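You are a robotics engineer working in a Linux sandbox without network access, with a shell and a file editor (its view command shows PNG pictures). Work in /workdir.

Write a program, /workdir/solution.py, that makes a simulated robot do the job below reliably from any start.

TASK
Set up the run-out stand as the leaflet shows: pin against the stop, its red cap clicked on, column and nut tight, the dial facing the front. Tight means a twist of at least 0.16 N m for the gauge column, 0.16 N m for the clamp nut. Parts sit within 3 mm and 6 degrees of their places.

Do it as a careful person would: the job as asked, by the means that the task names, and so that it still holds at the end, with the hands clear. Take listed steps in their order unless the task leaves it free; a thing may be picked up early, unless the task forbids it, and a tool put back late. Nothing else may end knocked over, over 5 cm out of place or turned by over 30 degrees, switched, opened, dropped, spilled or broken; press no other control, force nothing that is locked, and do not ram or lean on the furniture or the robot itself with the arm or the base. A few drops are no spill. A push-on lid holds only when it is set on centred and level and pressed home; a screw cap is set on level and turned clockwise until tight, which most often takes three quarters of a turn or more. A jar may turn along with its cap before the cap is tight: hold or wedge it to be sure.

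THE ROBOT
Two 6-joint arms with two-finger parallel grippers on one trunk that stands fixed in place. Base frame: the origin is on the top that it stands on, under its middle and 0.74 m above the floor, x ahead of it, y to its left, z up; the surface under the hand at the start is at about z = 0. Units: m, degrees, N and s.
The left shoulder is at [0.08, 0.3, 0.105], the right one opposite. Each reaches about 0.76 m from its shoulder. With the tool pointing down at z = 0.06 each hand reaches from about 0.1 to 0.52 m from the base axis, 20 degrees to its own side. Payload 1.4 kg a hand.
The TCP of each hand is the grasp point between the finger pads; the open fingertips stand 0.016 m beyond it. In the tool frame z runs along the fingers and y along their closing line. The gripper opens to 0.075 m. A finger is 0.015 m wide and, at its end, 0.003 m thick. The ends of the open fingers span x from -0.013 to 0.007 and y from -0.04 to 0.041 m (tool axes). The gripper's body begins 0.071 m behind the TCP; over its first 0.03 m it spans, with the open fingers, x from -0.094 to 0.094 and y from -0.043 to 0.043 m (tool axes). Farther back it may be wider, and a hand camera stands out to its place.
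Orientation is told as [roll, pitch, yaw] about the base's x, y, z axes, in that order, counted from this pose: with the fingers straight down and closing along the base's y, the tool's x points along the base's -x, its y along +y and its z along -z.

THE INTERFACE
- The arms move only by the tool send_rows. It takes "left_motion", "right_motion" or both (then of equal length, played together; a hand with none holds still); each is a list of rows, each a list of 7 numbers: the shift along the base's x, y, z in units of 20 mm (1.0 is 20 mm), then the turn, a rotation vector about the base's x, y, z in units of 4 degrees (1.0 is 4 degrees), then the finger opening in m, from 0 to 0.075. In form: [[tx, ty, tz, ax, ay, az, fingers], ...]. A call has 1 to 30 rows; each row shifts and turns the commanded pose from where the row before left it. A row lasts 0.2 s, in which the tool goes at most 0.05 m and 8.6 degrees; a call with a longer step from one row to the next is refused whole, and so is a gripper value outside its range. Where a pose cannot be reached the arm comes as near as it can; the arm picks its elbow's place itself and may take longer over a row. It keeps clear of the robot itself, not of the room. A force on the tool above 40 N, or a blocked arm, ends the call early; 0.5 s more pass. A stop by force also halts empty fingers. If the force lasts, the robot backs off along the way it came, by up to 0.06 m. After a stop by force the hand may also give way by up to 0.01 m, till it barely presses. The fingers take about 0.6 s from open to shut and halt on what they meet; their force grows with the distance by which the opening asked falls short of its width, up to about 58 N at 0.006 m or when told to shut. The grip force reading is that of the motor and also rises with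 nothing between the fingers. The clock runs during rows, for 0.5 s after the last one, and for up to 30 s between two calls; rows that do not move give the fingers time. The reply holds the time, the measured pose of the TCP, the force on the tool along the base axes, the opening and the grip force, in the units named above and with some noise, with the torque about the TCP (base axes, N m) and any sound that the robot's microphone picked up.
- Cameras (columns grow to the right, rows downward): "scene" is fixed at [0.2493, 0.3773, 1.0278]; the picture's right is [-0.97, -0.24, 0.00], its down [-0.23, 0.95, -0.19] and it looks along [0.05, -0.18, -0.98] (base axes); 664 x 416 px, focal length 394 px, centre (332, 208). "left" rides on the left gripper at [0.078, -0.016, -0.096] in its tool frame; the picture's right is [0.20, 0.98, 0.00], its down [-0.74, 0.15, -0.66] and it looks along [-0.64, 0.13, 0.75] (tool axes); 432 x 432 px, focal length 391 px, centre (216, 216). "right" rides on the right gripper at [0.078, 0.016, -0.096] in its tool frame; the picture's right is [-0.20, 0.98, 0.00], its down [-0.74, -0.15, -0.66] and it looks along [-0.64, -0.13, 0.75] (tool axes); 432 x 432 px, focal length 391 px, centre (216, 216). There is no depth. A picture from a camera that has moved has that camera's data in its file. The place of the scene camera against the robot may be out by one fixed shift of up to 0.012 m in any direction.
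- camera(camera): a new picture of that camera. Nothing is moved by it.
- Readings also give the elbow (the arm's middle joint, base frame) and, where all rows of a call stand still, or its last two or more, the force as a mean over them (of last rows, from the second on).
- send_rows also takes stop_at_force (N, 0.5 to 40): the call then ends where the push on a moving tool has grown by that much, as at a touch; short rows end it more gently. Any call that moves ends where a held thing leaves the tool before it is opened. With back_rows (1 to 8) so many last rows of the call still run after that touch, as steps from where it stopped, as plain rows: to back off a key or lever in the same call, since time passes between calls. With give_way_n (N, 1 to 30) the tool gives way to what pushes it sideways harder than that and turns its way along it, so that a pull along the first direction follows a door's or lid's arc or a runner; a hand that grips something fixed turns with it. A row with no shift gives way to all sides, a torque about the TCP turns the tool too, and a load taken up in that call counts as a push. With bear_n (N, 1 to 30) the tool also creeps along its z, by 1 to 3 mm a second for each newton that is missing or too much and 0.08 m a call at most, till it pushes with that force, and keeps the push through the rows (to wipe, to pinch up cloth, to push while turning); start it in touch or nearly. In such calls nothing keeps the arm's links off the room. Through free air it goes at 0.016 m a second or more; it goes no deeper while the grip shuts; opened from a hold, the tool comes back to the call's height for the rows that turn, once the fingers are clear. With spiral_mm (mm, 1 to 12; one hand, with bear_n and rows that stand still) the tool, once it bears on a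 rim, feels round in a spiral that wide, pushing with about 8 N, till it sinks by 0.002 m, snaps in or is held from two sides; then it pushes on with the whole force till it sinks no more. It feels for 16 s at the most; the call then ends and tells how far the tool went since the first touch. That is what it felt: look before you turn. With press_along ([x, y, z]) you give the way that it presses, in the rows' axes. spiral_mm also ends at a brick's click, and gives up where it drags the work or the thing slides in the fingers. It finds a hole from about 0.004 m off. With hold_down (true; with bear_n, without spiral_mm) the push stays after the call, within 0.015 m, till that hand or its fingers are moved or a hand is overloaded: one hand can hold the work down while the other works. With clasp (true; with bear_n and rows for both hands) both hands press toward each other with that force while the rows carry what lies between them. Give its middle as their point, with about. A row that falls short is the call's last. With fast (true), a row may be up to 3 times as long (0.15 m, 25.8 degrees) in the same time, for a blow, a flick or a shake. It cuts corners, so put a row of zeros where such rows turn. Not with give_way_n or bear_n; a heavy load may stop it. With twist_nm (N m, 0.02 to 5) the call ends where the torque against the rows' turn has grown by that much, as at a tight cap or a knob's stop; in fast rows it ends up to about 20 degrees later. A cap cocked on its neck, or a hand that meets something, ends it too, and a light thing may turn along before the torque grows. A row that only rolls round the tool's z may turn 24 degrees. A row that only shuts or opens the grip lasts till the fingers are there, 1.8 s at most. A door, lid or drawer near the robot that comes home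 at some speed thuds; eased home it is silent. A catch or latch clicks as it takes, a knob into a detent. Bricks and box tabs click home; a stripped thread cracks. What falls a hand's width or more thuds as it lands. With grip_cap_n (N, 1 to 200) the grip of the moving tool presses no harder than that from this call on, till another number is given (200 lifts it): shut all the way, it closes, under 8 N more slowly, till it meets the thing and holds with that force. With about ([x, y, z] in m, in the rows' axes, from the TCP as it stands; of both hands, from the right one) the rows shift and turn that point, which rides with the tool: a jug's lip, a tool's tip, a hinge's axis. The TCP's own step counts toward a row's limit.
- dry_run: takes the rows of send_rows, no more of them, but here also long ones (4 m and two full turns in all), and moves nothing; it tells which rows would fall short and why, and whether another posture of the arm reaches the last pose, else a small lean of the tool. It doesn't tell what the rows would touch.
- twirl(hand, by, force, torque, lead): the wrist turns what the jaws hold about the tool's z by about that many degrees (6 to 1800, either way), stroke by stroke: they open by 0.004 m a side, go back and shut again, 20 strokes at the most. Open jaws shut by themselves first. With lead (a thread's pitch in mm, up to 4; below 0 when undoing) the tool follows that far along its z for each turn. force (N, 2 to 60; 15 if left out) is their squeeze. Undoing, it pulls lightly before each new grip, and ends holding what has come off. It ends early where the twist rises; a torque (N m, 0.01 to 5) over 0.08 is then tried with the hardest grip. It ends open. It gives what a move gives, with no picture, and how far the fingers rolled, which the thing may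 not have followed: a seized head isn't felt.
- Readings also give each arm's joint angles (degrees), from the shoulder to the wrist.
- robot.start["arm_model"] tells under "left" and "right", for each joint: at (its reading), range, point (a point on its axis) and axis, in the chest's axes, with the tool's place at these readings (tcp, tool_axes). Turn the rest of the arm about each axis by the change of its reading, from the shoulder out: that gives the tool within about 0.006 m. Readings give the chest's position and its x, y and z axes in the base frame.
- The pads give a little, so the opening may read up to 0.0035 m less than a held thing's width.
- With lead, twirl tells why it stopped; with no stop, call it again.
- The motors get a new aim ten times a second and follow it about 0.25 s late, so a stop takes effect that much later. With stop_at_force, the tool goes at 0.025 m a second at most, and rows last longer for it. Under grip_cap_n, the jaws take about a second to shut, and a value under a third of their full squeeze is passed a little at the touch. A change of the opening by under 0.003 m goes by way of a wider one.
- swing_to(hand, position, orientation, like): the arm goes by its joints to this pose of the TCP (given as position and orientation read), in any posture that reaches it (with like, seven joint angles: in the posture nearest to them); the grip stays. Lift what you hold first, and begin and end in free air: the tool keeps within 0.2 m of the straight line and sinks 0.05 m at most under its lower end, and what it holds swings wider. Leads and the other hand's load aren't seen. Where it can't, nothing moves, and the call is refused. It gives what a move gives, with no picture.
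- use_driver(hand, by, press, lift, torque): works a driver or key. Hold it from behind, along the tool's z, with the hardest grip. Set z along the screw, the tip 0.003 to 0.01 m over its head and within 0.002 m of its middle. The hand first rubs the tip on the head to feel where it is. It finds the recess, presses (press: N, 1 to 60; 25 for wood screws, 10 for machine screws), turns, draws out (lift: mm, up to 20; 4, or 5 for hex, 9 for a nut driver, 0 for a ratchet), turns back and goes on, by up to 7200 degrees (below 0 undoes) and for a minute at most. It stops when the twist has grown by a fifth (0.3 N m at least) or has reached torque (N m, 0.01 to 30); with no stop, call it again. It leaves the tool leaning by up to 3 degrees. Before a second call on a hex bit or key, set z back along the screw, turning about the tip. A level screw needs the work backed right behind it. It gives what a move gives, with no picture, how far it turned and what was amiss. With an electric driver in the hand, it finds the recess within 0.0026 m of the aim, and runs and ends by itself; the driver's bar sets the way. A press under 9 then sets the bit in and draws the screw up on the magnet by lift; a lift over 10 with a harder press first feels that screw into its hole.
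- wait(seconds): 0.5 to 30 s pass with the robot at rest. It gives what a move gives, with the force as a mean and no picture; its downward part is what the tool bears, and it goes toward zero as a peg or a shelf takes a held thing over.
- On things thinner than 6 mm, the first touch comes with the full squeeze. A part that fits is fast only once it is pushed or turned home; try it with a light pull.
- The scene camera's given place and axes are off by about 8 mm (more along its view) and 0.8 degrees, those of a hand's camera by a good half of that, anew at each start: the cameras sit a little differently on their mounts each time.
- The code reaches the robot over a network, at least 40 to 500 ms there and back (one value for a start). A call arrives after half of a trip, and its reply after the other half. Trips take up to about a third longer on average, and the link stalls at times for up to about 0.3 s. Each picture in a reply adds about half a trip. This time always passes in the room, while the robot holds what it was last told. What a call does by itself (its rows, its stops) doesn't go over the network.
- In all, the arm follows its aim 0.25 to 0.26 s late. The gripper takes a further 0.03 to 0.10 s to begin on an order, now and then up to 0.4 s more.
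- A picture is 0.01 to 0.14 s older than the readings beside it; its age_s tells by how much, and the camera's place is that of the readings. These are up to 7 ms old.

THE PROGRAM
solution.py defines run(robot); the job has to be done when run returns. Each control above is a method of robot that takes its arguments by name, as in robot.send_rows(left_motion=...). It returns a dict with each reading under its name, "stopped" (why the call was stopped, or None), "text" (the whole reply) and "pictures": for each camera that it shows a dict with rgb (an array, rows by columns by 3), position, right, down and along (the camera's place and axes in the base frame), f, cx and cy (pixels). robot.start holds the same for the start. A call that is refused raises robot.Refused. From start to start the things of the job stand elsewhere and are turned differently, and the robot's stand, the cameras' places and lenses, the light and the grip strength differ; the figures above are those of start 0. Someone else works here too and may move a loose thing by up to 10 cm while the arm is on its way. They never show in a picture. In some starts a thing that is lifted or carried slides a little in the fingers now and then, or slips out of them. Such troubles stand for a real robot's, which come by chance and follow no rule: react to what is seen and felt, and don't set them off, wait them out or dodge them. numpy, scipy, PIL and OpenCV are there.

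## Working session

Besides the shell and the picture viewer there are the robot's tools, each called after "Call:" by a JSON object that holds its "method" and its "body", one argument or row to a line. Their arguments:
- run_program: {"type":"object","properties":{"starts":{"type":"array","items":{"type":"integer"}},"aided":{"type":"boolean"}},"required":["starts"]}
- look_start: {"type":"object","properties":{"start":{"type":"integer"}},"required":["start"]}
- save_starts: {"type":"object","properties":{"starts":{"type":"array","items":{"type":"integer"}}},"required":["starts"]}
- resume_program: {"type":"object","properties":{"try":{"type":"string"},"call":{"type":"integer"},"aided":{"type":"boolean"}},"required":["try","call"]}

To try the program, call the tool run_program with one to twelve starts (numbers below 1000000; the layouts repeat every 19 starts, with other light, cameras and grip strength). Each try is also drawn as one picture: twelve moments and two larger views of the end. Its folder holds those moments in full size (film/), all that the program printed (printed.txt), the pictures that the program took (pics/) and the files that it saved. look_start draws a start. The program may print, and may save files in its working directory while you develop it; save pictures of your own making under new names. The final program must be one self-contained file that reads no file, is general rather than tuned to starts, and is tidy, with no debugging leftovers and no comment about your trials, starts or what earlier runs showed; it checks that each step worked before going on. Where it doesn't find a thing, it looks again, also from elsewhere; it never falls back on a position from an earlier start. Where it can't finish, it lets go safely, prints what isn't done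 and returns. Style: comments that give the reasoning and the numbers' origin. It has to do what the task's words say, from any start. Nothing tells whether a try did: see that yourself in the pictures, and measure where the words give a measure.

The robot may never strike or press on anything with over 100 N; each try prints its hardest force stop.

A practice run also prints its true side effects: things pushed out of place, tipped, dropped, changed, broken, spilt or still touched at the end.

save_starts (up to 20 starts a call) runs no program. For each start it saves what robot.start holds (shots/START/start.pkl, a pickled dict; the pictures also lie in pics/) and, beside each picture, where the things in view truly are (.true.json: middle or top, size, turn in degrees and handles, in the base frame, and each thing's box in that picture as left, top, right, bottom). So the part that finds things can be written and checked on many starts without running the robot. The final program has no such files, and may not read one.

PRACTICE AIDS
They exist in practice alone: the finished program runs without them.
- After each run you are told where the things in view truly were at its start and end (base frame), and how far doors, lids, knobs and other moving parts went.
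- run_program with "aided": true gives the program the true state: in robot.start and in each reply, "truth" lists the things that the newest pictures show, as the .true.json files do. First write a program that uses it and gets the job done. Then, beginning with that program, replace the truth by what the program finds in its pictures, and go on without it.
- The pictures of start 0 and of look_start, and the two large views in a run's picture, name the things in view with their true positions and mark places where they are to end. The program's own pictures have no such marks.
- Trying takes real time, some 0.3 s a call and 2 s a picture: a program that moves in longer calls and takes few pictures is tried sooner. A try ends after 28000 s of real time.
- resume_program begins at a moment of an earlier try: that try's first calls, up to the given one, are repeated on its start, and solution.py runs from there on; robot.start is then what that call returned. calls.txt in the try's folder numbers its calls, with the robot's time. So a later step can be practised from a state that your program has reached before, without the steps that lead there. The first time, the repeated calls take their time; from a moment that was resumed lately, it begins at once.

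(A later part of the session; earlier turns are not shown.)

```bash
cd /workdir && cat src/e_hand.py
```

```text
# ---------------------------------------------------------------- moving one hand

class Hand:
    """Takes true poses and postures, and turns them into rows for the motors."""
    STICK = DEG * np.array([0.05, 0.12, 0.2, 0.5, 0.5, 0.45])      # by how much friction makes each joint trail
    MOST_SAG = DEG * np.array([0.5, 0.8, 1, 1, 0.7, 0.7])          # a greater miss is not weight but an obstacle
    GIVE = 1 / np.array([220, 450, 400, 28, 20, 19])                # radians for each N m, from presses on the work
    DRAWN_IN = DEG * np.array([-25, 101, 99, 0, 0])                 # joints 2 to 6, with the hand well above the parts

    def __init__(self, robot, side):
        self.robot, self.side, self.arm = robot, side, Arm(robot.start, side)
        self.note(robot.start)
        self.aim, self.opening = self.read, OPEN        # the commanded pose is followed in the readings' terms
        self.sure = True                                # whether aim is exact; a stop leaves it a few mm off
        self.sense, self.sag = np.zeros(6), np.zeros(6)     # the command leads by sense * STICK + sag
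        self.width, self.snapped = None, False          # of what it holds; whether a snap was heard
        self.barred = []                                # postures that it has found no way to
        self.nominal = inv(self.read) @ camera_pose(robot.start['pictures'][side])
        self.survey = Survey(self.arm, self.nominal)

    def note(self, reply):
        self.reply, self.read = reply, read_pose(reply, self.side)
        self.q, self.gap = self.arm.solve(self.read), reply[self.side + '_finger_gap']
        self.force, self.moment = (np.array(reply[self.side + name]) for name in ('_contact_force', '_moment'))

    @property
    def tool(self):
        return self.survey.tool(self.q)

    def _row(self, step):
        return [*(step[:3] / 0.02).tolist(), *(step[3:] / (4 * DEG)).tolist(), self.opening]

    def send(self, aims, **options):
        """Rows through the commanded poses; gives the reason if they did not all run."""
        rows = []
        for step in map(difference, [self.aim, *aims], aims):
            count = int(max(np.linalg.norm(step[:3]) / 0.048, np.linalg.norm(step[3:]) / (8.4 * DEG))) + 1
            rows += count * [self._row(step / count)]
        self.aim = aims[-1]
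        for first in range(0, len(rows), 30):
            self.note(self.robot.send_rows(**{self.side + '_motion': rows[first:first + 30]}, **options))
            tap(self, aims[-1], len(rows), options)  #dbg
            self.snapped |= any(sound in str(self.reply.get('heard')) for sound in ('snap', 'click'))
            short = [key for key in self.reply if key.startswith(self.side + ' hand')]
            stopped = self.reply['stopped'] or ''.join(short)
            if stopped or 'bear_n' in options:      # the robot has dropped the other rows, or gone its own way
                self.aim, self.sure, self.sense = self.read, False, np.zeros(6)
                log('   STOP', stopped, self.force, self.gap)  #dbg
            if self.width and self.gap < self.width - 0.006:
                raise Dropped('the part has slipped out of the fingers')
            if stopped:
                return stopped

    def follow(self, postures, lead=0, **options):
        """Go through the given readings, each joint's command ahead of it by its friction."""
        commands = []
        for before, q in zip([self.q, *postures], postures):
            self.sense = np.clip(self.sense + (q - before) / (0.2 * DEG), -1, 1)
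            commands.append(q + self.sense * self.STICK + self.sag + lead)
        return self.send(self.arm.chain(np.array(commands))[0], **options)

    def must(self, postures, **options):
        stopped = self.follow(postures, **options)
        if stopped:
            raise Setback('the arm did not get through: ' + stopped)

    def press(self, T, point, force):
        """At a true pose, push with a point of the tool: each joint's command leads by what that force bends it.

        The wrist is ten times softer than the arm, so a command that merely lay beyond the work would push askew.
        """
        q = self.survey.motor_joints(T)
        _, axes, joints = self.arm.chain(self.survey.true_joints(q))
        if np.isnan(q).any():
            raise Setback('the way leads out of reach')
        self.must([q, q], lead=self.GIVE * (np.cross(axes, apply(T, point) - joints) @ force))

    def grip(self, opening, **options):
        self.opening = float(np.clip(opening, 0, OPEN))
        self.send([self.aim] * 2, **options)

    def resume(self):
        """In free air, make the commanded pose a known one again; rows only tell steps from it."""
        if not self.sure:
            read = self.read
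            try:
                self.note(self.robot.swing_to(hand=self.side, position=self.reply[self.side + '_position'],
                                              orientation=self.reply[self.side + '_orientation'],
                                              like=self.reply[self.side + '_joint angles']))
            except self.robot.Refused:
                log('   resume refused')  #dbg
                return
            self.aim, self.sure, self.sense = read, True, np.zeros(6)

    def paced(self, postures, speed):
        """Postures along straight lines in joint space that ease in and out; speed is in metres a row."""
        fine = np.concatenate([np.linspace(a, b, 40) for a, b in zip(postures, postures[1:])])
        poses = self.arm.chain(fine)[0]
        swing = np.linalg.norm(np.diff(poses[:, :3, :3], axis=0), axis=(1, 2)) / 2 ** 0.5
        way = np.r_[0, np.cumsum(np.maximum(np.linalg.norm(np.diff(poses[:, :3, 3], axis=0), axis=1), 0.27 * swing))]
        marks = [0.0]
        while marks[-1] < way[-1]:
            marks.append(marks[-1] + min(speed, 0.004 + 0.45 * min(1.6 * marks[-1], way[-1] - marks[-1])))
        return np.stack([np.interp(marks[1:] or marks, way, joint) for joint in fine.T], 1)

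    def draw_in(self):
        """Up and in toward the arm's own foot, without a swing to the side, where nothing has been seen yet."""
        first = self.arm.solve(shifted(self.read, 0.04 * Z - 0.07 * about(Z, self.q[0] / DEG)[:, 0]))
        first = np.clip(first, self.arm.limits[:, 0] + 3 * DEG, self.arm.limits[:, 1] - 3 * DEG)
        self.must(self.paced([self.q, first, np.r_[self.q[0], self.DRAWN_IN]], 0.03))

    def allowed(self, postures):
        """Whether the robot, which keeps clear of itself, would go all this way."""
        aims = self.arm.chain(np.array(postures))[0]
        rows = [self._row(step) for step in map(difference, [self.aim, *aims], aims)]
        try:
            return 'short' not in self.robot.dry_run(**{self.side + '_motion': rows})['text']
        except self.robot.Refused:
            return False

    def line(self, T, step=0.008, start=None, **options):
        """Straight to a true pose, in rows of that length at the most."""
        start = self.tool if start is None else start
        way = difference(start, T)
        count = int(max(np.linalg.norm(way[:3]), 0.2 * np.linalg.norm(way[3:])) / step) + 1
        postures = self.survey.motor_joints(np.array([moved(start, way * (i + 1) / count) for i in range(count)]))
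        if np.isnan(postures).any():
            raise Setback('the way leads out of reach')
        self.must(postures, **options)

    def settle(self, T, point=(0, 0, 0), within=0.0007, tries=4):
        """Come to rest with a point of the tool as near as may be to where it is at T."""
        self.line(T)
        want, goal = self.survey.motor_joints(T), apply(T, point)
        for _ in range(tries):
            tool, axes, joints = self.arm.chain(self.survey.true_joints(self.q))
            miss, level = goal - apply(tool, point), np.linalg.norm(difference(tool, T)[3:]) < 0.5 * DEG
            if level and np.linalg.norm(miss) < within:
                break
            behind = want - self.q
            self.sag = np.clip(self.sag + 0.6 * behind * (self.sense * np.sign(behind) > 0.99), -self.MOST_SAG, self.MOST_SAG)
            if level:       # the wrist sticks most, so the three big joints make up the rest
                want = self.q + np.r_[np.linalg.solve(np.cross(axes[:3], goal - joints[:3]).T, miss), 0, 0, 0]
                self.sense[3:] *= 0.5
            else:
                want = self.survey.motor_joints(T)
            self.must([want])

    def look(self):
        reply = self.robot.camera(camera=self.side)
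        note_truth(reply)  #dbg
        picture = reply['pictures'][self.side]
        self.read = camera_pose(picture) @ inv(self.nominal)
        self.q = self.arm.solve(self.read)
        view = View(picture, self.q, self.gap)
        view.set_hand(self.survey.mount)
        return view

    def seat_camera(self, view):
        """Fit the fingers in a picture: that tells where the camera sits on the hand."""
        mount, covariance = self.survey.mount_prior
        to_tool = carried(inv(mount))
        covariance = to_tool @ covariance @ to_tool.T
        match = View(view.picture, view.q, view.gap).match(fingers(view.gap), inv(mount), covariance)
        if match and match.score > 0.45:
            to_camera = carried(inv(match.pose))
            covariance = np.linalg.inv(np.linalg.inv(covariance) + 0.1 * match.H)   # neighbouring points err alike
            self.survey.mount_prior = (inv(match.pose), to_camera @ covariance @ to_camera.T)
            self.survey.adjust(2)
            return True
        return False


# ---------------------------------------------------------------- keeping clear

def robot_body(hands, resting):
    """The camera mast at the origin, the feet of both arms, and the arms that do not move."""
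    body = Shape().lathe([(55, 0, 0), (55, 60, 0), (25, 120, 0), (25, 900, 0)])
    for hand in hands:
        body.fill(Shape().block((-38, -101, 0), (38, 101, 22)).lathe([(45, 0, 0), (45, 140, 0)]), frame(p=hand.arm.foot))
    for hand in resting:
        tool, _, joints = hand.arm.chain(hand.q)
        for a, b in zip(joints[1:4] / MM, joints[2:5] / MM):
            body.lathe([(50, -45, 0), (50, np.linalg.norm(b - a) + 45, 0)], a, unit(b - a))
        body.fill(Shape().block((-100, -65, -170), (100, 65, -50)).block((-65, -60, -50), (10, 60, 16)), tool)
    return body


def hand_balls(gap, mount):
    """Balls (centre, radius) in tool axes that fill the fingers, the gripper's body and the camera."""
    balls, half = [], gap / 2 / MM
    for z in (13, 7, 0, -8, -17, -27, -39, -52):
        back, front, inner, outer = (np.interp(-z, -FINGER[:, 0], column) for column in FINGER.T[1:])
        r = (outer - inner) / 2
        for x in np.linspace(back + r, front - r, 2 + int((front - back) / 25)):
            balls += [(x, side * (half + inner + r), z, r) for side in (-1, 1)]
    roots = [(-84, 24, -62, 12), (-78, 14, -66, 14), (-54, 17, -66, 15), (-28, 17, -66, 15), (-4, 18, -66, 14)]
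    balls += [(x, side * (half + y), z, r) for x, y, z, r in roots for side in (-1, 1)]
    balls += [(x, y, -80, 15) for x in (-81, -44, -7) for y in (-29, 0, 29)]        # the fingers' rails
    balls += [(-44, 0, -108, 36), (-44, 0, -150, 36), (-82, 0, -102, 18)]           # the motors
    camera = apply(mount, [0, 0, -0.013]) / MM                                      # a 26 mm cube on a stalk
    balls += [(*camera, 21)] + [(*(camera + s * ([-15, 0, -110] - camera)), 10) for s in (0.3, 0.55, 0.8)]
    return np.array(balls) * MM


def link_balls(axes, joints):
    """Centres and radii of balls along the forearm and round the wrist's motors, for a stack of postures."""
    centres = [(1 - s) * joints[:, 2] + s * joints[:, 3] for s in (0.3, 0.5, 0.75, 1)]
    return np.stack(centres + [joints[:, 4], joints[:, 4] - 0.062 * axes[:, 4]], 1), np.array([0.045] * 4 + [0.04, 0.044])


def shape_balls(shape, pose):
    """Points all over a shape's solids, as balls of no size."""
    points = []
    for corners in shape.corners:
        corners = corners[::1 + len(corners) // 13]
        for a, b in itertools.combinations(corners, 2):
            points += list(np.linspace(a, b, 2 + int(np.linalg.norm(b - a) / 0.012)))
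    points, kept = np.array(points), []
    far = np.linalg.norm(points - points.mean(0), axis=1)
    while len(kept) < 60 and far.max() > 0.004:
        kept.append(points[far.argmax()])
        far = np.minimum(far if len(kept) > 1 else np.inf, np.linalg.norm(points - kept[-1], axis=1))
    return np.c_[apply(pose, kept), np.zeros(len(kept))]


class Space:
    """How much room the arm has among given obstacles, and ways that keep it."""
    FAR = 0.04                                  # more room than this is of no interest
    TRAVEL = [0.4, 0.4, 0.3, 0.2, 0.2, 0.1]     # how far each joint moves the hand, in metres a radian

    def __init__(self, hand, obstacles, gap, load=None):
        self.hand, self.survey, self.obstacles, self.load = hand, hand.survey, obstacles, load
        balls = hand_balls(gap, self.survey.mount)
        # Balls go in groups, and only the groups that come near a solid's box are tested against it.
        groups = np.digitize(balls[:, 2], [-0.058, -0.02]) + 3 * (balls[:, 0] > 0.02)
        self.groups = [balls[groups == group] for group in set(groups)] + ([] if load is None else [load])
        self.boxes = np.array([(corners.min(0), corners.max(0)) for corners in obstacles.corners])

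    def _clearance(self, centres, radii):
        room = np.minimum((centres[..., 2] - radii).min(1), self.FAR)
        low, high = (centres - radii[:, None]).min(1), (centres + radii[:, None]).max(1)
        apart = np.maximum(self.boxes[:, 0, None] - high, low - self.boxes[:, 1, None]).max(2)
        for i in np.argsort(apart.min(1)):
            near = (apart[i] < room) & (room > -0.03)
            if near.any():
                points, planes = centres[near], self.obstacles.solids[i]
                outside = np.maximum(self.boxes[i, 0] - points, points - self.boxes[i, 1]).max(2)
                close = outside - radii < room[near, None]
                outside[close] = np.maximum(outside[close], (points[close] @ planes[:, :3].T + planes[:, 3]).max(1))
                room[near] = np.minimum(room[near], (outside - radii).min(1))
        return room

    def room(self, q):
        """For each posture, the least distance to an obstacle or the table."""
        tool, axes, joints = self.hand.arm.chain(self.survey.true_joints(q))
        room = self._clearance(*link_balls(axes, joints))
        for balls in self.groups:
            free = room > -0.03
            if free.any():
                centres = balls[:, :3] @ tool[free, :3, :3].transpose(0, 2, 1) + tool[free, None, :3, 3]
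                room[free] = np.minimum(room[free], self._clearance(centres, balls[:, 3]))
        # The camera on its stalk can also meet the upper arm.
        upper, eye = unit(joints[:, 2] - joints[:, 1]), tool[:, :3, 3] + tool[:, :3, :3] @ self.survey.mount[:3, 3] - joints[:, 1]
        along = np.clip((eye * upper).sum(1, keepdims=True), 0, self.hand.arm.links[0])
        return np.minimum(room, np.linalg.norm(eye - along * upper, axis=1) - 0.065)

    def cost(self, poses, spare=0.008):
        """For each row of poses that the tool is to pass: 0 if easy, more if tight, inf if not possible."""
        q = self.survey.motor_joints(poses)
        margin = self.hand.arm.margin(q).min(1)
        cost, ok = np.full(len(q), np.inf), margin > 2
        for barred in self.hand.barred:
            ok &= np.linalg.norm((q - barred) * self.TRAVEL, axis=2).min(1) > 0.025
        if ok.any():
            room = self.room(q[ok].reshape(-1, 6)).reshape(-1, q.shape[1]).min(1)
            cost[ok] = np.where(room > 0.1 * spare, 6 * np.maximum(0, 1 - room / spare) ** 2, np.inf)
            cost[ok] += 2 * np.maximum(0, 1 - margin[ok] / 10) ** 2
        return cost

    def _raised(self, q, up, inward):
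        """A posture higher up and nearer to the arm's foot; the tool tilts where the wrist runs out."""
        arm = self.hand.arm
        T = shifted(arm.chain(q)[0], up * Z - inward * about(Z, q[0] / DEG)[:, 0])
        return np.clip(arm.solve(T), arm.limits[:, 0] + 3 * DEG, arm.limits[:, 1] - 3 * DEG)

    def _price(self, route, least):
        dense = np.concatenate([np.linspace(a, b, 2 + int(abs(b - a).max() / (2.5 * DEG))) for a, b in zip(route, route[1:])])
        steps = np.linalg.norm(np.diff(dense, axis=0) * self.TRAVEL, axis=1)
        way, room = np.r_[0, np.cumsum(steps)], self.room(dense)
        # The tool strays by up to a centimetre when it moves fast, less where it eases in and out.
        need = np.minimum(0.02, np.minimum(room[0] + 0.3 * way, room[-1] + 0.3 * (way[-1] - way)))
        return np.inf if room.min() < least else way[-1] + 3 * np.maximum(0, need - room).max() / 0.02

    def _low_route(self, goal, least):
        """The cheapest way through a lattice round the direct one, where it costs to hold the load high.

        What slips out of the fingers low down lands softly and stays near.
        """
        arm, start = self.hand.arm, self.hand.q
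        direct = arm.chain(np.linspace(start, goal, 3 + int(np.linalg.norm((goal - start) * self.TRAVEL) / 0.015)))[0]
        chord = (direct[-1] - direct[0])[:3, 3] + 0.002 * about(Z, start[0] / DEG)[:, 1]
        sides, ups = np.arange(-5, 6)[:, None, None] * 0.022 * unit(np.cross(Z, chord)), np.arange(-8, 13)[:, None] * 0.012 * Z
        places = direct[:, None, None, :3, 3] + sides + ups
        swing = np.angle(((places - arm.foot) @ [1, 1j, 0]) / ((direct[:, None, None, :3, 3] - arm.foot) @ [1, 1j, 0]))
        poses = np.tile(direct[:, None, None], places.shape[1:3] + (1, 1))
        poses[..., :3, 3] = places
        poses[..., :3, :3] = Rotation.from_rotvec(swing.reshape(-1, 1) * Z).as_matrix().reshape(swing.shape + (3, 3)) @ poses[..., :3, :3]
        q = np.clip(arm.solve(poses), arm.limits[:, 0] + 2 * DEG, arm.limits[:, 1] - 2 * DEG).reshape(-1, 6)
        index, room = np.arange(len(q)).reshape(swing.shape), np.zeros(len(q))
        ends = index[[0, -1], 5, 8]
        q[ends] = start, goal
        tool = self.survey.tool(np.nan_to_num(q))
        height = (tool[:, 2, :3] @ self.load[:, :3].T).min(1) + tool[:, 2, 3]
        ok = ~np.isnan(q).any(1) & (height > 0.005) & (height < 0.07 + max(0.08, *height[ends]))
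        room[ok] = np.minimum(self.room(q[ok]), height[ok] - 0.005)
        toll = 1 + height / 0.03 + 40 * np.maximum(0, 1 - room / 0.022) ** 2
        steps = [(index[tuple(slice(max(0, -d), -d if d > 0 else None) for d in step)].ravel(),
                  index[tuple(slice(max(0, d), d if d < 0 else None) for d in step)].ravel())
                 for step in itertools.product((0, 1), (-1, 0, 1), (-1, 0, 1)) if any(step)]
        a, b = np.concatenate(steps, 1)
        a, b = (end[np.minimum(room[a], room[b]) > max(least - 0.005, 0)] for end in (a, b))
        lengths = np.hypot(np.linalg.norm((tool[a] - tool[b])[:, :3, 3], axis=1), 0.1 * np.linalg.norm(q[a] - q[b], axis=1))
        graph = coo_matrix((lengths * (toll[a] + toll[b]), (a, b)), (len(q), len(q))).tocsr()
        before, nodes = dijkstra(graph, indices=ends[0], return_predecessors=True)[1], [ends[1]]
        while before[nodes[0]] >= 0:
            nodes.insert(0, before[nodes[0]])
        route = q[nodes]
        route[1:-1] = (route[:-2] + 2 * route[1:-1] + route[2:]) / 4
        return [list(route)] if len(route) > 1 and self._price(route, least) < np.inf else []

    def routes(self, goal):
        """Lists of postures from where the arm is to the goal, the easy ones first."""
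        start = self.hand.q
        least = min(0.008, *self.room(np.array([start, goal]))) - 0.002
        if self.load is not None:
            yield from self._low_route(goal, least)
        fine = 0.25 + np.linalg.norm((goal - start) * self.TRAVEL)
        heights = [self.hand.arm.chain(q)[0][2, 3] for q in (start, goal)]
        options, poor = [[start, goal]], []
        for inward, up in itertools.product((0, 0.06, 0.14), (0.02, 0.05, 0.09, 0.14, 0.2)):
            a, b = (self._raised(q, max(heights) + up - z, inward) for q, z in zip((start, goal), heights))
            first, last = (self._raised(q, min(up, 0.05), 0) for q in (start, goal))
            options += [start, a, goal], [start, b, goal], [start, a, b, goal], [start, first, a, b, last, goal]
        for route in options:
            if not np.isnan(route).any():
                price = self._price(route, least)
                if price < fine:
                    yield route
                elif price < np.inf:
                    poor.append((price, route))
        for _, route in sorted(poor, key=lambda entry: entry[0]):
            yield route

    def reach(self, goal, speed=0.035, then=()):
        """Go to a posture by a free way, if the robot would also go on from there to further poses."""
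        if not self.hand.arm.margin(goal) > 1:
            return False
        if self.room(goal[None])[0] > 0:
            for route in itertools.islice(self.routes(goal), 5):
                postures = self.hand.paced(route, speed)
                if self.hand.allowed([*postures[::-1 - len(postures) // 24][::-1], *map(self.survey.motor_joints, then)]):
                    self.hand.sag *= 0.5        # it differs with the posture
                    self.hand.must(postures)
                    self.hand.resume()
                    return True
        log('   no route', (goal / DEG).round())  #dbg
        self.hand.barred.append(goal)
        return False

    def go(self, T, speed=0.035, then=()):
        return self.reach(self.survey.motor_joints(T), speed, then)

    def viewpoints(self, target, toward, distance, below=0.2):
        """Tool poses, best first, from which the camera looks at a point from a given direction.

        below sets the point that far (as a slope) from the picture's middle, away from the fingers.
        """
        heading = bearing(target - self.hand.arm.foot)
        grid = np.array(list(itertools.product(range(-105, 106, 15), range(-50, 41, 10), (-25, 0, 25))))
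        R = about(Z, heading) @ Rotation.from_euler('ZYX', grid, degrees=True).as_matrix() @ DOWN
        mount = self.survey.mount
        sight = R @ mount[:3, :3] @ unit([0, -below, 1])
        poses = np.tile(np.eye(4), (len(R), 1, 1))
        poses[:, :3, :3], poses[:, :3, 3] = R, target - distance * sight - R @ mount[:3, 3]
        q = self.survey.motor_joints(poses)
        cost = np.arccos(np.clip(-sight @ toward, -1, 1)) / (10 * DEG) + 0.3 * abs(q - self.hand.q).sum(1)
        cost[~(self.hand.arm.margin(q) > 4)] = np.inf
        order = np.argsort(cost)[:min(60, np.isfinite(cost).sum())]
        cost = cost[order] + self.cost(poses[order, None], 0.03) * 2
        return [poses[order[i]] for i in np.argsort(cost) if cost[i] < np.inf]
```

```bash
cd /workdir && cat src/f_bench.py dev/x_drop.py dev/sm.py
```

```text
# ---------------------------------------------------------------- what is known to be where

# A place for a part: its pose, the direction from which it is entered, how far the part slides in,
# how much it is disliked, and the pose that the part then sinks into, if that is another.
Place = namedtuple('Place', 'pose way depth cost ends', defaults=[Z, 0, 0, None])


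class Thing:
    """Loose, it has a key in the survey; fitted, a seat on the plate."""

    def __init__(self, kind):
        self.kind, self.key, self.seat = kind, None, None


class Bench:
    """The map of the table, as one hand sees it."""
    # Shares of a thing's edge: 0.65 to 0.9 are found where it is, up to 0.5 where it is half a width off.
    FAINT, GOOD, SURE = 0.3, 0.45, 0.56

    def __init__(self, hand, body):
        self.hand, self.survey, self.body = hand, hand.survey, body
        self.things, self.plate = [], Thing(PLATE)
        self.held, self.hold = None, None       # the thing in the hand, and its pose in the tool's frame
        self.unsure = Shape()                   # where things may stand that are not on the map
        self.spots = []                         # on the table, where no stranger lies
        self.phantoms = []                      # things and poses at which they were sought in vain
        self.scene_eye = None
        self.keys = itertools.count()

    def pose(self, thing):
        if thing is self.held:
            return self.hand.tool @ self.hold
        return self.survey.poses[thing.key] if thing.seat is None else self.pose(self.plate) @ thing.seat

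    def loose(self, kind):
        return [thing for thing in self.things if thing.kind is kind and thing.seat is None]

    def poses(self, kind):
        return [self.pose(thing) for thing in self.loose(kind)]

    def fitted(self):
        return [thing for thing in self.things if thing.seat is not None]

    def enter(self, thing, pose, covariance):
        """Put a thing on the map, or anew after it may have moved."""
        thing.key, thing.seat = next(self.keys), None
        self.survey.place(thing.key, pose, covariance)
        if thing not in self.things:
            self.things.append(thing)

    def stand(self, but=None):
        """The plate and all that sits on it, as one shape."""
        shape = Shape().join(PLATE.shape, np.eye(4))
        for thing in self.fitted():
            if thing is not but:
                shape.join(thing.kind.shape, thing.seat)
        return shape

    def solids(self, but=(), seen_from=np.eye(4)):
        shape = Shape()
        for thing in self.things:
            if thing not in but:
                shape.fill(thing.kind.shape, inv(seen_from) @ self.pose(thing))
        return shape

    def screens(self, view, but):
        """All that may hide something in a picture, in the camera's frame."""
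        shape = self.solids([*but, self.held], self.survey.camera(view.q))
        if self.held and self.held not in but:
            shape.fill(self.held.kind.shape, inv(self.survey.mount) @ self.hold)
        return shape

    def obstacles(self, but=()):
        shape = self.solids([*but, self.held]).fill(self.body, np.eye(4))
        for pose in self.poses(LEAFLET):
            shape.fill(WALL, pose)
        return shape

    def space(self, gap=None, loaded=True, but=()):
        load = shape_balls(self.held.kind.shape, self.hold) if self.held and loaded else None
        gap = max(self.hand.gap, self.hand.opening) if gap is None else gap
        return Space(self.hand, self.obstacles(but).fill(self.unsure, np.eye(4)), gap, load)

    def sunk(self, thing):
        """How far a thing must rise to be out of the holder."""
        foot = self.pose(thing)[:3, 3]
        inside = any(HOLDER.shape.distance(apply(inv(holder), foot + 0.005 * Z)) < -0.003 for holder in self.poses(HOLDER))
        return HOLDER_TOP * MM - foot[2] if inside else 0.0

    def free_spots(self, thing):
        """Three spots on the table with room for a leaning hand, at a distance where the arm is nimble."""
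        obstacles, foot, spots = self.obstacles([thing]), self.hand.arm.foot, []

        def worth(spot):
            return min(obstacles.distance(spot + 0.01 * Z), 0.1) - 0.5 * abs(np.linalg.norm(spot - foot) - 0.29)

        for spot in sorted(self.spots, key=worth, reverse=True):
            if len(spots) < 3 and all(np.linalg.norm(spot - other) > 0.08 for other in spots):
                spots.append(spot)
        return spots

    def rests(self, thing):
        """Places where a part can lie while the hand takes a new grip."""
        kind, obstacles, spots, places = thing.kind, self.obstacles([thing]), self.free_spots(thing), []
        if kind in (CAP, NUT):      # from a higher place the hand can take a low part from the side
            spots += [apply(holder, MM * np.array([x, 0, HOLDER_TOP])) for holder in self.poses(HOLDER) for x in (-62, -27, 35, 62)]
            spots += [apply(self.pose(self.plate), MM * np.array([x, 35, SEAT])) for x in (-72, 72)]
        for stance, period in kind.stances[kind in HOLES:]:     # those from the holder cannot stand by themselves
            for spot, heading in itertools.product(spots, np.arange(0, period, 30)):
                pose = frame(about(Z, heading), spot) @ stance
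                points = apply(pose, np.concatenate(kind.shape.corners))
                points[:, 2] = np.maximum(points[:, 2], spot[2] + 0.009)
                rolls = len(kind.turns) >= ROUND and abs(stance[2, 2]) < 0.9
                if obstacles.distance(points).min() > 0.007 and not (rolls and spot[2] > 0):
                    places.append(Place(pose, cost=9 * rolls))
        if kind is DIAL:            # in the gauge arm it can stand facing any way
            places += [Place(self.pose(self.plate) @ dict(STEPS)[DIAL] @ frame(about(Z, heading)), Z, kind.depth, 2)
                       for heading in range(30, 360, 30)]
        return places

    def makeshift_rests(self):
        """Poses just over the table for the held part, in which the hand needs hardly lean."""
        corners, places = np.concatenate(self.held.kind.shape.corners), []
        for spot, lean, height in itertools.product(self.free_spots(self.held), (0, 25), (0.002, 0.008, 0.016)):
            R = about(Z, bearing(spot - self.hand.arm.foot)) @ about(Y, -lean) @ DOWN @ self.hold[:3, :3]
            pose = frame(R, spot - R @ self.held.kind.middle * [1, 1, 0] + (height - (corners @ R[2]).min()) * Z)
            places.append(Place(pose, cost=100 + height / MM, ends=pose))
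        return places

    def unexplained(self, view, thing):
        """A picture without the edges of the other things on the map, which a lost one might be taken for."""
        eye, traces = self.survey.camera(view.q), []
        for other in self.things:
            if other is not thing and other is not self.held and other.seat is None:
                whole = other is self.plate
                shape, screens = self.stand(thing) if whole else other.kind.shape, self.screens(view, [thing, other] + whole * self.fitted())
                seen = inv(eye) @ self.pose(other)
                if view.shows(apply(seen, other.kind.middle), other.kind.radius):
                    match = other.kind in (PLATE, HOLDER) and view.match(shape, seen, doubt(2, 0.5), screens, 1)
                    seen = match.pose if match and match.score > self.GOOD else seen
                    points, normals, _ = view.trace(shape, seen, screens)
                    traces.append((apply(seen, points), normals))
        return view.without(traces)

    def sight(self, view, thing, least=GOOD, off=0):
        """Look for a loose thing, or the whole stand, where the map has it, or some mm off; a good match refines the map."""
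        whole = thing is self.plate
        shape = self.stand() if whole else thing.kind.shape
        expected, covariance = self.survey.expect(view.q, thing.key)
        spread = in_axes(doubt([off, off, 0.4 * off], [0.1 * off, 0.1 * off, 0.5 * off]), self.pose(thing)[:3, :3])
        match = view.match(shape, expected, covariance + spread, self.screens(view, [thing] + (self.fitted() if whole else [])))
        if match: log('  sight', thing.kind.name, 'score %.2f len %d' % (match.score, match.length), six(offset(expected, match.pose)), snap(thing.kind.name, view, [(shape, match.pose)]))  #dbg
        if match and match.score > least:
            if off:
                self.enter(thing, self.pose(thing), spread)
            self.survey.add(thing.key, view.q, match)
            return match

    def inspect(self, target, heading, slant, distance):
        """A picture of a point, from a heading (0 is the arm's side) and a slant from the vertical."""
        toward = about(Z, bearing(self.hand.arm.foot - target) + heading) @ about(Y, slant) @ Z
        if any(self.space().go(T) for T in self.space(OPEN).viewpoints(target, toward, distance)[:3]):
            return self.wide_look()

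    def wide_look(self):
        if not self.held and self.hand.opening < OPEN:      # open fingers hide less
            self.hand.grip(OPEN)
        return self.hand.look()

    def scene(self):
        return View(self.hand.robot.camera(camera='scene')['pictures']['scene'])

    def watch(self, view=None):
        """Raise Missing if a picture shows bare mat where the map has a thing: it may now stand in the way."""
        eye = self.survey.camera(view.q) if view else self.scene_eye
        if eye is None:
            return
        view = view or self.scene()
        for thing in self.things:
            kind, seen = thing.kind, inv(eye) @ self.pose(thing)
            # A pin or a rod mirrors the mat too well for this test.
            if thing.seat is None and thing is not self.held and kind not in (PIN, ROD, LEAFLET):
                if view.shows(apply(seen, kind.middle), -kind.radius):
                    mask = view.cover(kind.shape, seen)
                    share = (view.colours[cv2.dilate(mask, np.ones((7, 7))) > 0] != MAT).sum() / mask.sum()
                    if share < 0.3: log('   watch', kind.name, 'scene' if view.q is None else 'hand', '%.2f' % share)  #dbg
                    if share < (0.5 if kind in (PLATE, HOLDER) else 0.03):
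                        raise Missing(thing)

# dev only: let go of the part in mid-carry, to exercise the recovery
import random as _random
_DROP=dict(done=set(),job=None)
_reach=Space.reach; _must=Hand.must; _row=Hand._row; _step=Job.step
def _step2(self,number):
    _DROP['job']=self;_DROP['n']=number
    return _step(self,number)
def _reach2(self,goal,speed=0.035,then=()):
    n=_DROP.get('n')
    self.hand.doom=self.load is not None and n not in _DROP['done'] and n in DROP_STEPS and _random.random()<DROP_P
    try: return _reach(self,goal,speed,then)
    finally: self.hand.doom=False
def _must2(self,postures,**o):
    if getattr(self,'doom',False) and len(postures)>4:
        _DROP['done'].add(_DROP['n']);self.doom=False
        k=_random.randint(2,len(postures)-2);self.count=k;w=self.width
        _must(self,postures[:k+4],**o);self.count=None
        log('  INDUCED',k,len(postures),show(self.tool))
        self.width=None;self.grip(w+0.012);self.width=w
        raise Dropped('induced')
    return _must(self,postures,**o)
def _row2(self,step):
    if getattr(self,'count',None) is not None:
        self.count-=1
        if self.count==0: self.opening=min(OPEN,self.width+0.012)
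    return _row(self,step)
Space.reach=_reach2;Hand.must=_must2;Hand._row=_row2;Job.step=_step2
DROP_STEPS=range(11);DROP_P=0.6
import sys,re,glob
# compact summary: sm.py 020
for d in sorted(glob.glob('/workdir/runs/%s*'%sys.argv[1]),key=lambda s:int(s.split('start')[-1])):
    try: L=open(d+'/log.txt').read().splitlines()
    except Exception: print(d,'no log');continue
    out=[]
    for l in L:
        l=re.sub(r'^\[ *\d+\] *','',l)
        if l.startswith('STEP'):
            m=re.match(r'STEP (\d+) (\w+ \w+) (.*)t=(\d+)',l)
            out.append(('\n   !%s '%m[3].strip()[:70] if m[3].strip() else '| %s@%s'%(m[2].split()[-1] if 'gauge' not in m[2].split()[-1] else 'dial',m[4])))
        elif l.startswith('insert'):
            m=re.search(r'(\d) short (\S+) (\w+)',l);out.append('i%s%s'%(m[2],'S' if m[3]=='True' else ''))
        elif l.startswith('seat'):
            m=re.search(r'score (\S+) .*off (\S+)',l);out.append('s%s/%s'%(m[2],m[1][1:]))
        elif 'SLID' in l: out.append('SLID')
        elif 'NOT SEEN' in l: out.append('HOLD?')
        elif l.startswith('via'): out.append('via')
        elif l.startswith('no route'): out.append('nr')
        elif l.startswith('plate shifted'): out.append('PSH')
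        elif l.startswith('STOP') and 'torque' not in l and not l.startswith('STOP  ['): out.append('STOP('+l[5:25]+')')
        elif l.startswith(('doubtful','END')): out.append(l)
    print(d.split('/')[-1],' '.join(out))
```

```bash
cd /workdir && cat src/b_parts.py; sed -n 245,260p src/h_fitter.py; cat dev/debug.py
```

```text
# ---------------------------------------------------------------- the hand and the parts, in millimetres

# Cuts through a finger in tool axes: z, x at its back and front, y inside and outside from half the opening.
FINGER = np.array([(13.4, -4.8, 7.0, -0.2, 2.7), (-12.9, -28.6, 6.9, 0.7, 7.5), (-52, -62.7, 7.1, 3.2, 23.7)])
OPEN = 0.075


def fingers(gap):
    shape = Shape(2.5)
    for side in (-1, 1):
        cuts = [np.array([(x, side * (gap / 2 / MM + y), z) for x, y in ((back, i), (front, i), (front, o), (back, o))])
                for z, back, front, i, o in FINGER]
        shape.line(cuts[0][0], cuts[0][1]).line(cuts[0][1], cuts[0][2])
        for a, b in zip(cuts, cuts[1:]):
            shape.solid(np.r_[a, b]).line(a[0], b[0]).line(a[2], b[2]).line(a[1], b[1], weight=0.3)
    return shape


# The sizes of the parts were measured in close-ups of the hand cameras. Each part's frame lies in the middle
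# of its foot. On the plate, x runs from the stop to the cap and y from the front to the back.
PLATE_TOP, PIN_LINE, SOCKET, DOWELS, ROD_HOLE, STUD = 22.0, -33.5, -85.2, 45.1, 8.5, 44.5
HOLDER_TOP, DIAL_HUB = 46.0, 72.5


def base_plate():
    shape = Shape(4).box((-103.9, -65.8, 2.6), (103.9, 65.8, PLATE_TOP))
    shape.spacing = 1.5
    # What shows of a hole in the black plate is the foot of its 1.5 mm chamfer.
    shape.loop([(SOCKET + 8.5 * a, PIN_LINE + 8.5 * b, PLATE_TOP - 1.5) for a, b in ((-1, -1), (1, -1), (1, 1), (-1, 1))], 1.5 * Z)
    shape.ring((0, ROD_HOLE, PLATE_TOP - 1.5), 5.2, sunk=1.5)
    pegs = [(a * DOWELS, PIN_LINE + 13 * b, 3, 6.6) for a in (-1, 1) for b in (-1, 1)] + [(0, STUD, 4, 5.5)]
    for x, y, radius, height in pegs:
        shape.ring((x, y, PLATE_TOP + height), radius).block((x - 2, y - 2, PLATE_TOP), (x + 2, y + 2, PLATE_TOP + 6))
    return shape


def vee_block():
    outline = (-22, 0), (22, 0), (22, 40), (12, 40), (0, 28), (-12, 40), (-22, 40)
    shape = Shape().prism([(-13, y, z) for y, z in outline], 26 * X).block((-13, -22, 0), (13, 22, 28))
    for side in (-1, 1):
        shape.solid([(x, side * y, z) for x in (-13, 13) for y, z in ((0, 28), (22, 28), (22, 40), (12, 40))])
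    return shape


def end_stop():
    return Shape().box((-8, -8, 0), (8, 8, 61.4))


def test_pin():
    # The ends weigh more, as only they tell which way round it lies.
    shape = Shape(2.5).lathe([(6, 0.4, 2), (6, 137.8, 2)])
    return shape.lathe([(4, 137.8, 0), (4, 149.5, 0.7)], weight=3)


def red_cap():
    return Shape().lathe([(18, 0, 1), (18, 13.1, 0.5), (15.3, 16.6, 0.5)]).ring((0, 0, 0), 5.2, weight=0.7)


def gauge_column():
    return Shape().lathe([(13.9, 0, 1), (13.7, 15, 1), (8, 15, 0.5), (8, 81.6, 1), (3.8, 81.6, 0), (3.8, 88.6, 0.5)])


def height_sleeve():
    return Shape().lathe([(12, 0, 1), (12, 50.7, 1)]).ring((0, 0, 50.2), 8.4, sunk=0.6)


def guide_rod():
    return Shape(2).lathe([(5, 0.5, 1), (5, 93.5, 1)])


def gauge_arm():
    shape = Shape(2.5).box((-15, -54, 0), (15, 54, 15.9))
    shape.spacing = 1.5
    for y, radius in ((38, 8.3), (2, 5.3), (-40, 4.2)):
        shape.ring((0, y, 14.9), radius, sunk=1).ring((0, y, 15.9), radius + 1, weight=0.5)
    return shape


def clamp_nut():
    return Shape().lathe([(8.5, 0, 1), (8.5, 9.5, 0), (15.8, 9.5, 1), (15.8, 20.3, 1)]).ring((0, 0, 20.3), 4.5, weight=0.5)


def dial_gauge():
    body = [(25, -9.6, 1), (28, -8.7, 0), (28, -3.6, 1), (27.5, -3.6, 0), (27.5, 9.5, 1)]
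    stem = [(1.8, 0, 0.3), (1.8, 17.5, 0), (4, 17.5, 1), (4, 40.4, 0), (6.8, 40.4, 1), (6.8, 46, 0)]
    shape = Shape(2).lathe(body, (0, 0, DIAL_HUB), Y).ring((0, -9.9, DIAL_HUB), 1.9, Y, weight=0.5)
    return shape.lathe(stem).lathe([(3.9, 100, 0), (3.9, 108.5, 1)])


def gauge_holder():
    return Shape(3).box((-88, -27, 0), (88, 27, HOLDER_TOP))


def leaflet():
    shape = Shape(6).prism([(-210, -96, 0), (-210, 96, 0), (-210, 39, 265)], 420 * X)
    shape.solid([(x, y, z) for x in (-210, 210) for y, z in ((-96, 0), (96, 0), (39, 265))])
    return shape


# pose: of the tool in the part's frame; width: of the part between the pads; cost: how much it is disliked.
Grip = namedtuple('Grip', 'pose width cost')
MAT, RED, BLUE, BRASS, GREY = range(5)      # grey stands for white and black too
STEEP = range(-10, 51, 10)


def grips(point, width, tilts, best, heading=0, deep=0, cost=0.0):
    """Grips that bring the pads, deep mm beyond the TCP, to a point of the part.

    The fingers lean by each tilt toward the heading; the camera then is under them.
    """
    return [Grip(at(*point, about(Z, heading) @ about(Y, -tilt) @ DOWN) @ at(0, 0, -deep), width * MM,
                 cost + abs(tilt - best) / 25) for tilt in tilts]


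def makeshifts(point, width, deeps, heading=0, cost=2.0, step=10):
    """Grips from all round, for a part that has fallen over; the nearer to the fingertips, the less sure."""
    return [grips(point, width, [tilt], tilt, heading, deep, cost + deep / 8)[0] for tilt in range(0, 360, step) for deep in deeps]


def rescues(heights, width, deep):
    """Grips toward the ends of a long part, for getting it out of a corner."""
    return [grip for z in heights for grip in grips((0, 0, z), width, (-110, -90, -70, 70, 90, 110), 0, deep=deep, cost=1)]


class Kind:
    """One kind of thing, and how it is handled."""

    def __init__(self, name, shape, folds=1, flips=False, colour=GREY, falls=(), grips=(), depth=0, way=Z, twin=None):
        self.name, self.shape, self.colour, self.grips = name, shape, colour, grips
        self.depth, self.way = depth * MM, way      # how far it slides home, and from which side of the plate
        self.twins = [] if twin is None else [twin]     # leads to another pose that looks nearly the same
        points = np.concatenate([*shape.corners, shape.edges[:, :3]])
        self.middle = (points.min(0) + points.max(0)) / 2
        self.radius = np.linalg.norm(points - self.middle, axis=1).max()
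        volumes = [ConvexHull(corners).volume for corners in shape.corners]
        self.balance = np.average([corners.mean(0) for corners in shape.corners], 0, volumes)
        centred = frame(p=self.middle)
        self.turns = np.array([frame(about(Z, 360 * i / folds)) for i in range(folds)])     # that leave it the same
        if flips:
            self.turns = np.r_[self.turns, centred @ frame(about(X, 180)) @ inv(centred) @ self.turns]
        # How it can lie on the table, with its middle over the origin, and after how many degrees that looks the same.
        self.stances = []
        for R in [np.eye(3), *falls]:
            place = -R @ self.middle * [1, 1, 0] - (points @ R[2]).min() * Z * bool(self.stances)
            self.stances.append((frame(R, place), 360 / (self.turns[:, :3, :3] @ R[2] @ R[2] > 0.999).sum()))


WALL = Shape().block((-900, 90, 0), (900, 300, 900))      # in the leaflet's frame: nothing behind it is safe
ROUND = 24
LYING, ON_EDGE, OVER = about(Y, 90), about(X, 90), about(Y, 180)
PLATE = Kind('base plate', base_plate())
HOLDER = Kind('holder', gauge_holder(), 2)
LEAFLET = Kind('leaflet', leaflet())
VEE = Kind('vee block', vee_block(), 2, falls=[LYING, ON_EDGE, OVER], depth=9,
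           grips=grips((0, 0, 26), 44, STEEP, 5) + grips((0, 0, 22), 26, STEEP, 5, 90, cost=0.5)
           + makeshifts((0, 0, 22), 44, (3, 8)) + makeshifts((0, 0, 20), 26, (2, 7), 90))
STOP = Kind('end stop', end_stop(), 4, True, BRASS, [LYING], depth=11,
            grips=grips((0, 0, 46), 16, STEEP, 10) + makeshifts((0, 0, 38), 16, (7, 10)) + rescues([54], 16, 8))
PIN = Kind('test pin', test_pin(), ROUND, falls=[LYING], depth=7, twin=at(0, 0, 138.2, OVER),
           grips=[grip for z in (66, 76, 88) for grip in grips((0, 0, z), 12, range(35, 76, 10), 60, deep=6)
                  + grips((0, 0, z), 12, (-75, -65, -55), -65, deep=6, cost=0.5)]
           + makeshifts((0, 0, 74), 12, (10, 12)) + rescues((20, 46, 102, 126), 12, 11))
CAP = Kind('red cap', red_cap(), ROUND, colour=RED, falls=[OVER, LYING, about(Y, 128)], depth=12, way=X,
           grips=grips((0, 0, 11), 36, (0, 20, 30, 35, 40, 50, 60, 70, 80), 70, deep=9)
           + makeshifts((0, 0, 11), 36, (9,)) + makeshifts((0, 0, 6), 36, (9,)))
COLUMN = Kind('gauge column', gauge_column(), ROUND, falls=[about(Y, 94.2)], depth=7,
              grips=grips((0, 0, 62), 16, STEEP, 0) + makeshifts((0, 0, 42), 16, (6, 9)) + rescues((24, 68), 16, 7))
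SLEEVE = Kind('height sleeve', height_sleeve(), ROUND, True, BLUE, [LYING], depth=74,
              grips=grips((0, 0, 36), 24, STEEP, 10) + grips((0, 0, 26), 24, STEEP, 10, cost=0.5)
              + makeshifts((0, 0, 32), 24, (4, 8)) + rescues([44], 24, 8))
ROD = Kind('guide rod', guide_rod(), ROUND, True, falls=[LYING], depth=11,
           grips=grips((0, 0, 70), 10, STEEP, 20) + grips((0, 0, 80), 10, STEEP, 20)
           + makeshifts((0, 0, 62), 10, (11, 13)) + rescues((47, 84), 10, 12))
ARM = Kind('gauge arm', gauge_arm(), falls=[LYING, LYING.T], depth=23, twin=frame(about(Z, 180)),
           grips=[grip for heading in (90, -90) for y in (-3, -25, 20)
                  for grip in grips((0, y, 11), 30, range(-30, 41, 10), 0, heading, 8, abs(y) / 20)]
           + [grip._replace(pose=at(0, 0, 8, edge) @ grip.pose) for edge in (LYING, LYING.T) for heading in (90, -90)
              for y in (-35, 0, 35) for grip in grips((0, y, 9), 16, (-20, 0, 20, 40), 0, heading, 9, 2 + abs(y) / 20)])
NUT = Kind('clamp nut', clamp_nut(), ROUND, falls=[OVER, LYING, about(Y, 52.5)], depth=7,
           grips=grips((0, 0, 15), 32, range(0, 41, 10), 0, deep=5) + makeshifts((0, 0, 15), 32, (7,)) + makeshifts((0, 0, 12), 32, (11,)))
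DIAL = Kind('dial gauge', dial_gauge(), falls=[ON_EDGE, ON_EDGE.T], depth=40,
            grips=grips((0, -2, DIAL_HUB), 56, range(0, 61, 10), 30, 90) + grips((0, 0, 75), 20, range(0, 61, 10), 30, cost=1)
            + grips((0, 0, 75), 20, range(0, 61, 10), 30, 180, cost=1)
            + [grip for heading in (90, -90) for grip in makeshifts((0, 0, DIAL_HUB), 56, (6, 10), heading)])

SCREWED = COLUMN, NUT
HOLES = {PIN: (62, 8), ROD: (8, 18), DIAL: (-62, 6)}      # along the holder, and the height of the hole's floor

# The leaflet's steps, with each part's place on the plate. A 12 mm pin lies 6 * sqrt(2) above the root of a vee.
SEAT = 22.6     # the plate's true top; its edge, which is what shows, is chamfered
PIN_HEIGHT = SEAT + 28 + 8.5
STEPS = [(VEE, at(-DOWELS, PIN_LINE, SEAT)),
         (VEE, at(DOWELS, PIN_LINE, SEAT)),
         (STOP, at(SOCKET, PIN_LINE, SEAT - 11.6)),
         (PIN, at(SOCKET + 8, PIN_LINE, PIN_HEIGHT, LYING)),
         (CAP, at(SOCKET + 8 + 138, PIN_LINE, PIN_HEIGHT, LYING)),
         (COLUMN, at(0, STUD, SEAT)),
         (SLEEVE, at(0, STUD, SEAT + 16.4)),
         (ROD, at(0, ROD_HOLE, SEAT - 11.6)),
         (ARM, at(0, STUD - 38, SEAT + 67)),
         (NUT, at(0, STUD, SEAT + 83)),
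         (DIAL, at(0, PIN_LINE, PIN_HEIGHT + 6.4))]

        If that is more than enough, a push that grows up to the force takes it on.
        """
        hand, tip = self.hand, self.bench.hold[:3, 3]

        def short():
            return (apply(hand.tool, tip) - apply(home, tip)) @ way

        def note(tag):  #dbg
            miss = apply(hand.tool, tip) - apply(home, tip); log('     slide', tag, 'short %.1f' % (short() / MM), ((miss - way * short()) / MM).round(1), six(difference(hand.tool, home))[3:].round(1), hand.force)  #dbg
        level, push, hand.snapped = short(), 5, False
        while level > -0.002 and short() - level < 0.002:       # that much trailing is a push of 7 N at the most
            before, level = level, level - (0.005 if 0.007 < level < depth - 0.005 else 0.002)
            hand.line(shifted(home, level * way), 0.0025, shifted(home, before * way))
            note('level %.1f' % (level / MM))  #dbg
        while push <= force and short() > enough and not hand.snapped and np.linalg.norm(hand.force) < 30:
import pickle as _pickle, time as _time
import warnings; warnings.filterwarnings("ignore",message="Gimbal")
np.set_printoptions(precision=2,suppress=True,linewidth=200)
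_LOG=[None,0,_time.time()]
def log(*a):
    if _LOG[0] is None: _LOG[0]=open('log.txt','w')
    print('[%4d]'%(_time.time()-_LOG[2]),*a,file=_LOG[0],flush=True)
def six(v): return (np.asarray(v)*np.r_[[1000]*3,[1/DEG]*3]).round(2)
def show(T): return '%s %s'%((T[:3,3]*1000).round(1),Rotation.from_matrix(T[:3,:3]).as_euler('xyz',degrees=True).round(1))
def draw(view,items,scale=2):
    im=cv2.resize(np.ascontiguousarray(view.rgb[:,:,::-1]),None,fx=scale,fy=scale,interpolation=cv2.INTER_CUBIC)
    for k,(shape,pose) in enumerate(items):
        P=view.trace(shape,pose)[0]
        for u in (view.pixels(apply(pose,P))+0.5)*scale-0.5:
            cv2.circle(im,(int(round(u[0]*4)),int(round(u[1]*4))),3,[(0,255,255),(255,0,255),(255,255,0),(0,0,255)][k%4],-1,cv2.LINE_AA,2)
    return im
def snap(tag,view,items):
    _LOG[1]+=1
    cv2.imwrite('d%03d_%s.jpg'%(_LOG[1],tag.replace(' ','_')),draw(view,items)[::-1,::-1][100:],[1,88])
    return _LOG[1]
_TAP=[]
def tap(h,aim,n,options):
    extra={k:v for k,v in h.reply.items() if k not in h.robot.start and 'mean force' not in k and 'joints allow' not in k and k!='stops so far'}
    if extra: log('   KEYS',str(extra)[:400])
    _TAP.append(dict(side=h.side,t=h.reply['time'],aim=h.arm.solve(aim),q=h.q,n=n,opt=options,stopped=h.reply['stopped'],force=h.force,moment=h.reply[h.side+'_moment'],joints=h.reply[h.side+'_joint angles']))
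    if len(_TAP)%10==0: _pickle.dump(_TAP,open('tap.pkl','wb'))
def dump(b,number,attempt):
    s=b.survey
    _pickle.dump(dict(side=b.hand.side,q=b.hand.q,errors=s.errors,mount=s.mount,spots=b.spots,barred=b.hand.barred,things=[(t.kind.name,b.pose(t),t.seat,t is b.held) for t in b.things]),open('state_%02d_%d.pkl'%(number,attempt),'wb'))
_TRUE={}
_NAMES={'test pin':'stepped test pin','red cap':'turning cap','base plate':'stand base','holder':'gauge holder'}
def note_truth(reply):
    L=reply.get('truth') or []
    L=L['things'] if isinstance(L,dict) else L
    for n in {t['name'] for t in L}: _TRUE[n]=[(t['centre'],t['yaw'],t['tilt']) for t in L if t['name']==n]
    return L
def true(kind): return _TRUE.get(_NAMES.get(kind.name,kind.name))
_VIEWS=[]
def keep(b,thing,views,last,hints):
    s=b.survey
    _pickle.dump(dict(side=b.hand.side,start={k:v for k,v in b.hand.robot.start.items()},q=b.hand.q,errors=s.errors,mount=s.mount,kind=thing.kind.name,last=last,hints=hints,true=true(thing.kind),
      things=[(t.kind.name,b.pose(t),t.seat) for t in b.things if t is not thing],views=[(v.picture,v.q,v.gap) for v in views[:12]]),open('lost_%03d.pkl'%_LOG[1],'wb'))
def judge(job):
    for c in ('scene',job.bench.hand.side): note_truth(job.robot.camera(camera=c))
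    if not true(PLATE): return ''
    c,yaw,_=true(PLATE)[0];P=frame(about(Z,yaw),[c[0],c[1],0]);out=[]
    for kind,seat in STEPS:
        want=apply(seat,kind.middle)
        for c,y,t in true(kind) or []:
            d=(apply(inv(P),np.array(c))-want)*1000
            if np.linalg.norm(d)<40: out.append('%s %.1f%s'%(kind.name.split()[0 if kind in(DIAL,VEE) else 1],np.linalg.norm(d),'/%d/%d'%((y-yaw+180)%360-180,t) if kind in(ARM,DIAL) else ''))
    return 't=%.0f '%job.bench.hand.reply['time']+', '.join(out)
```

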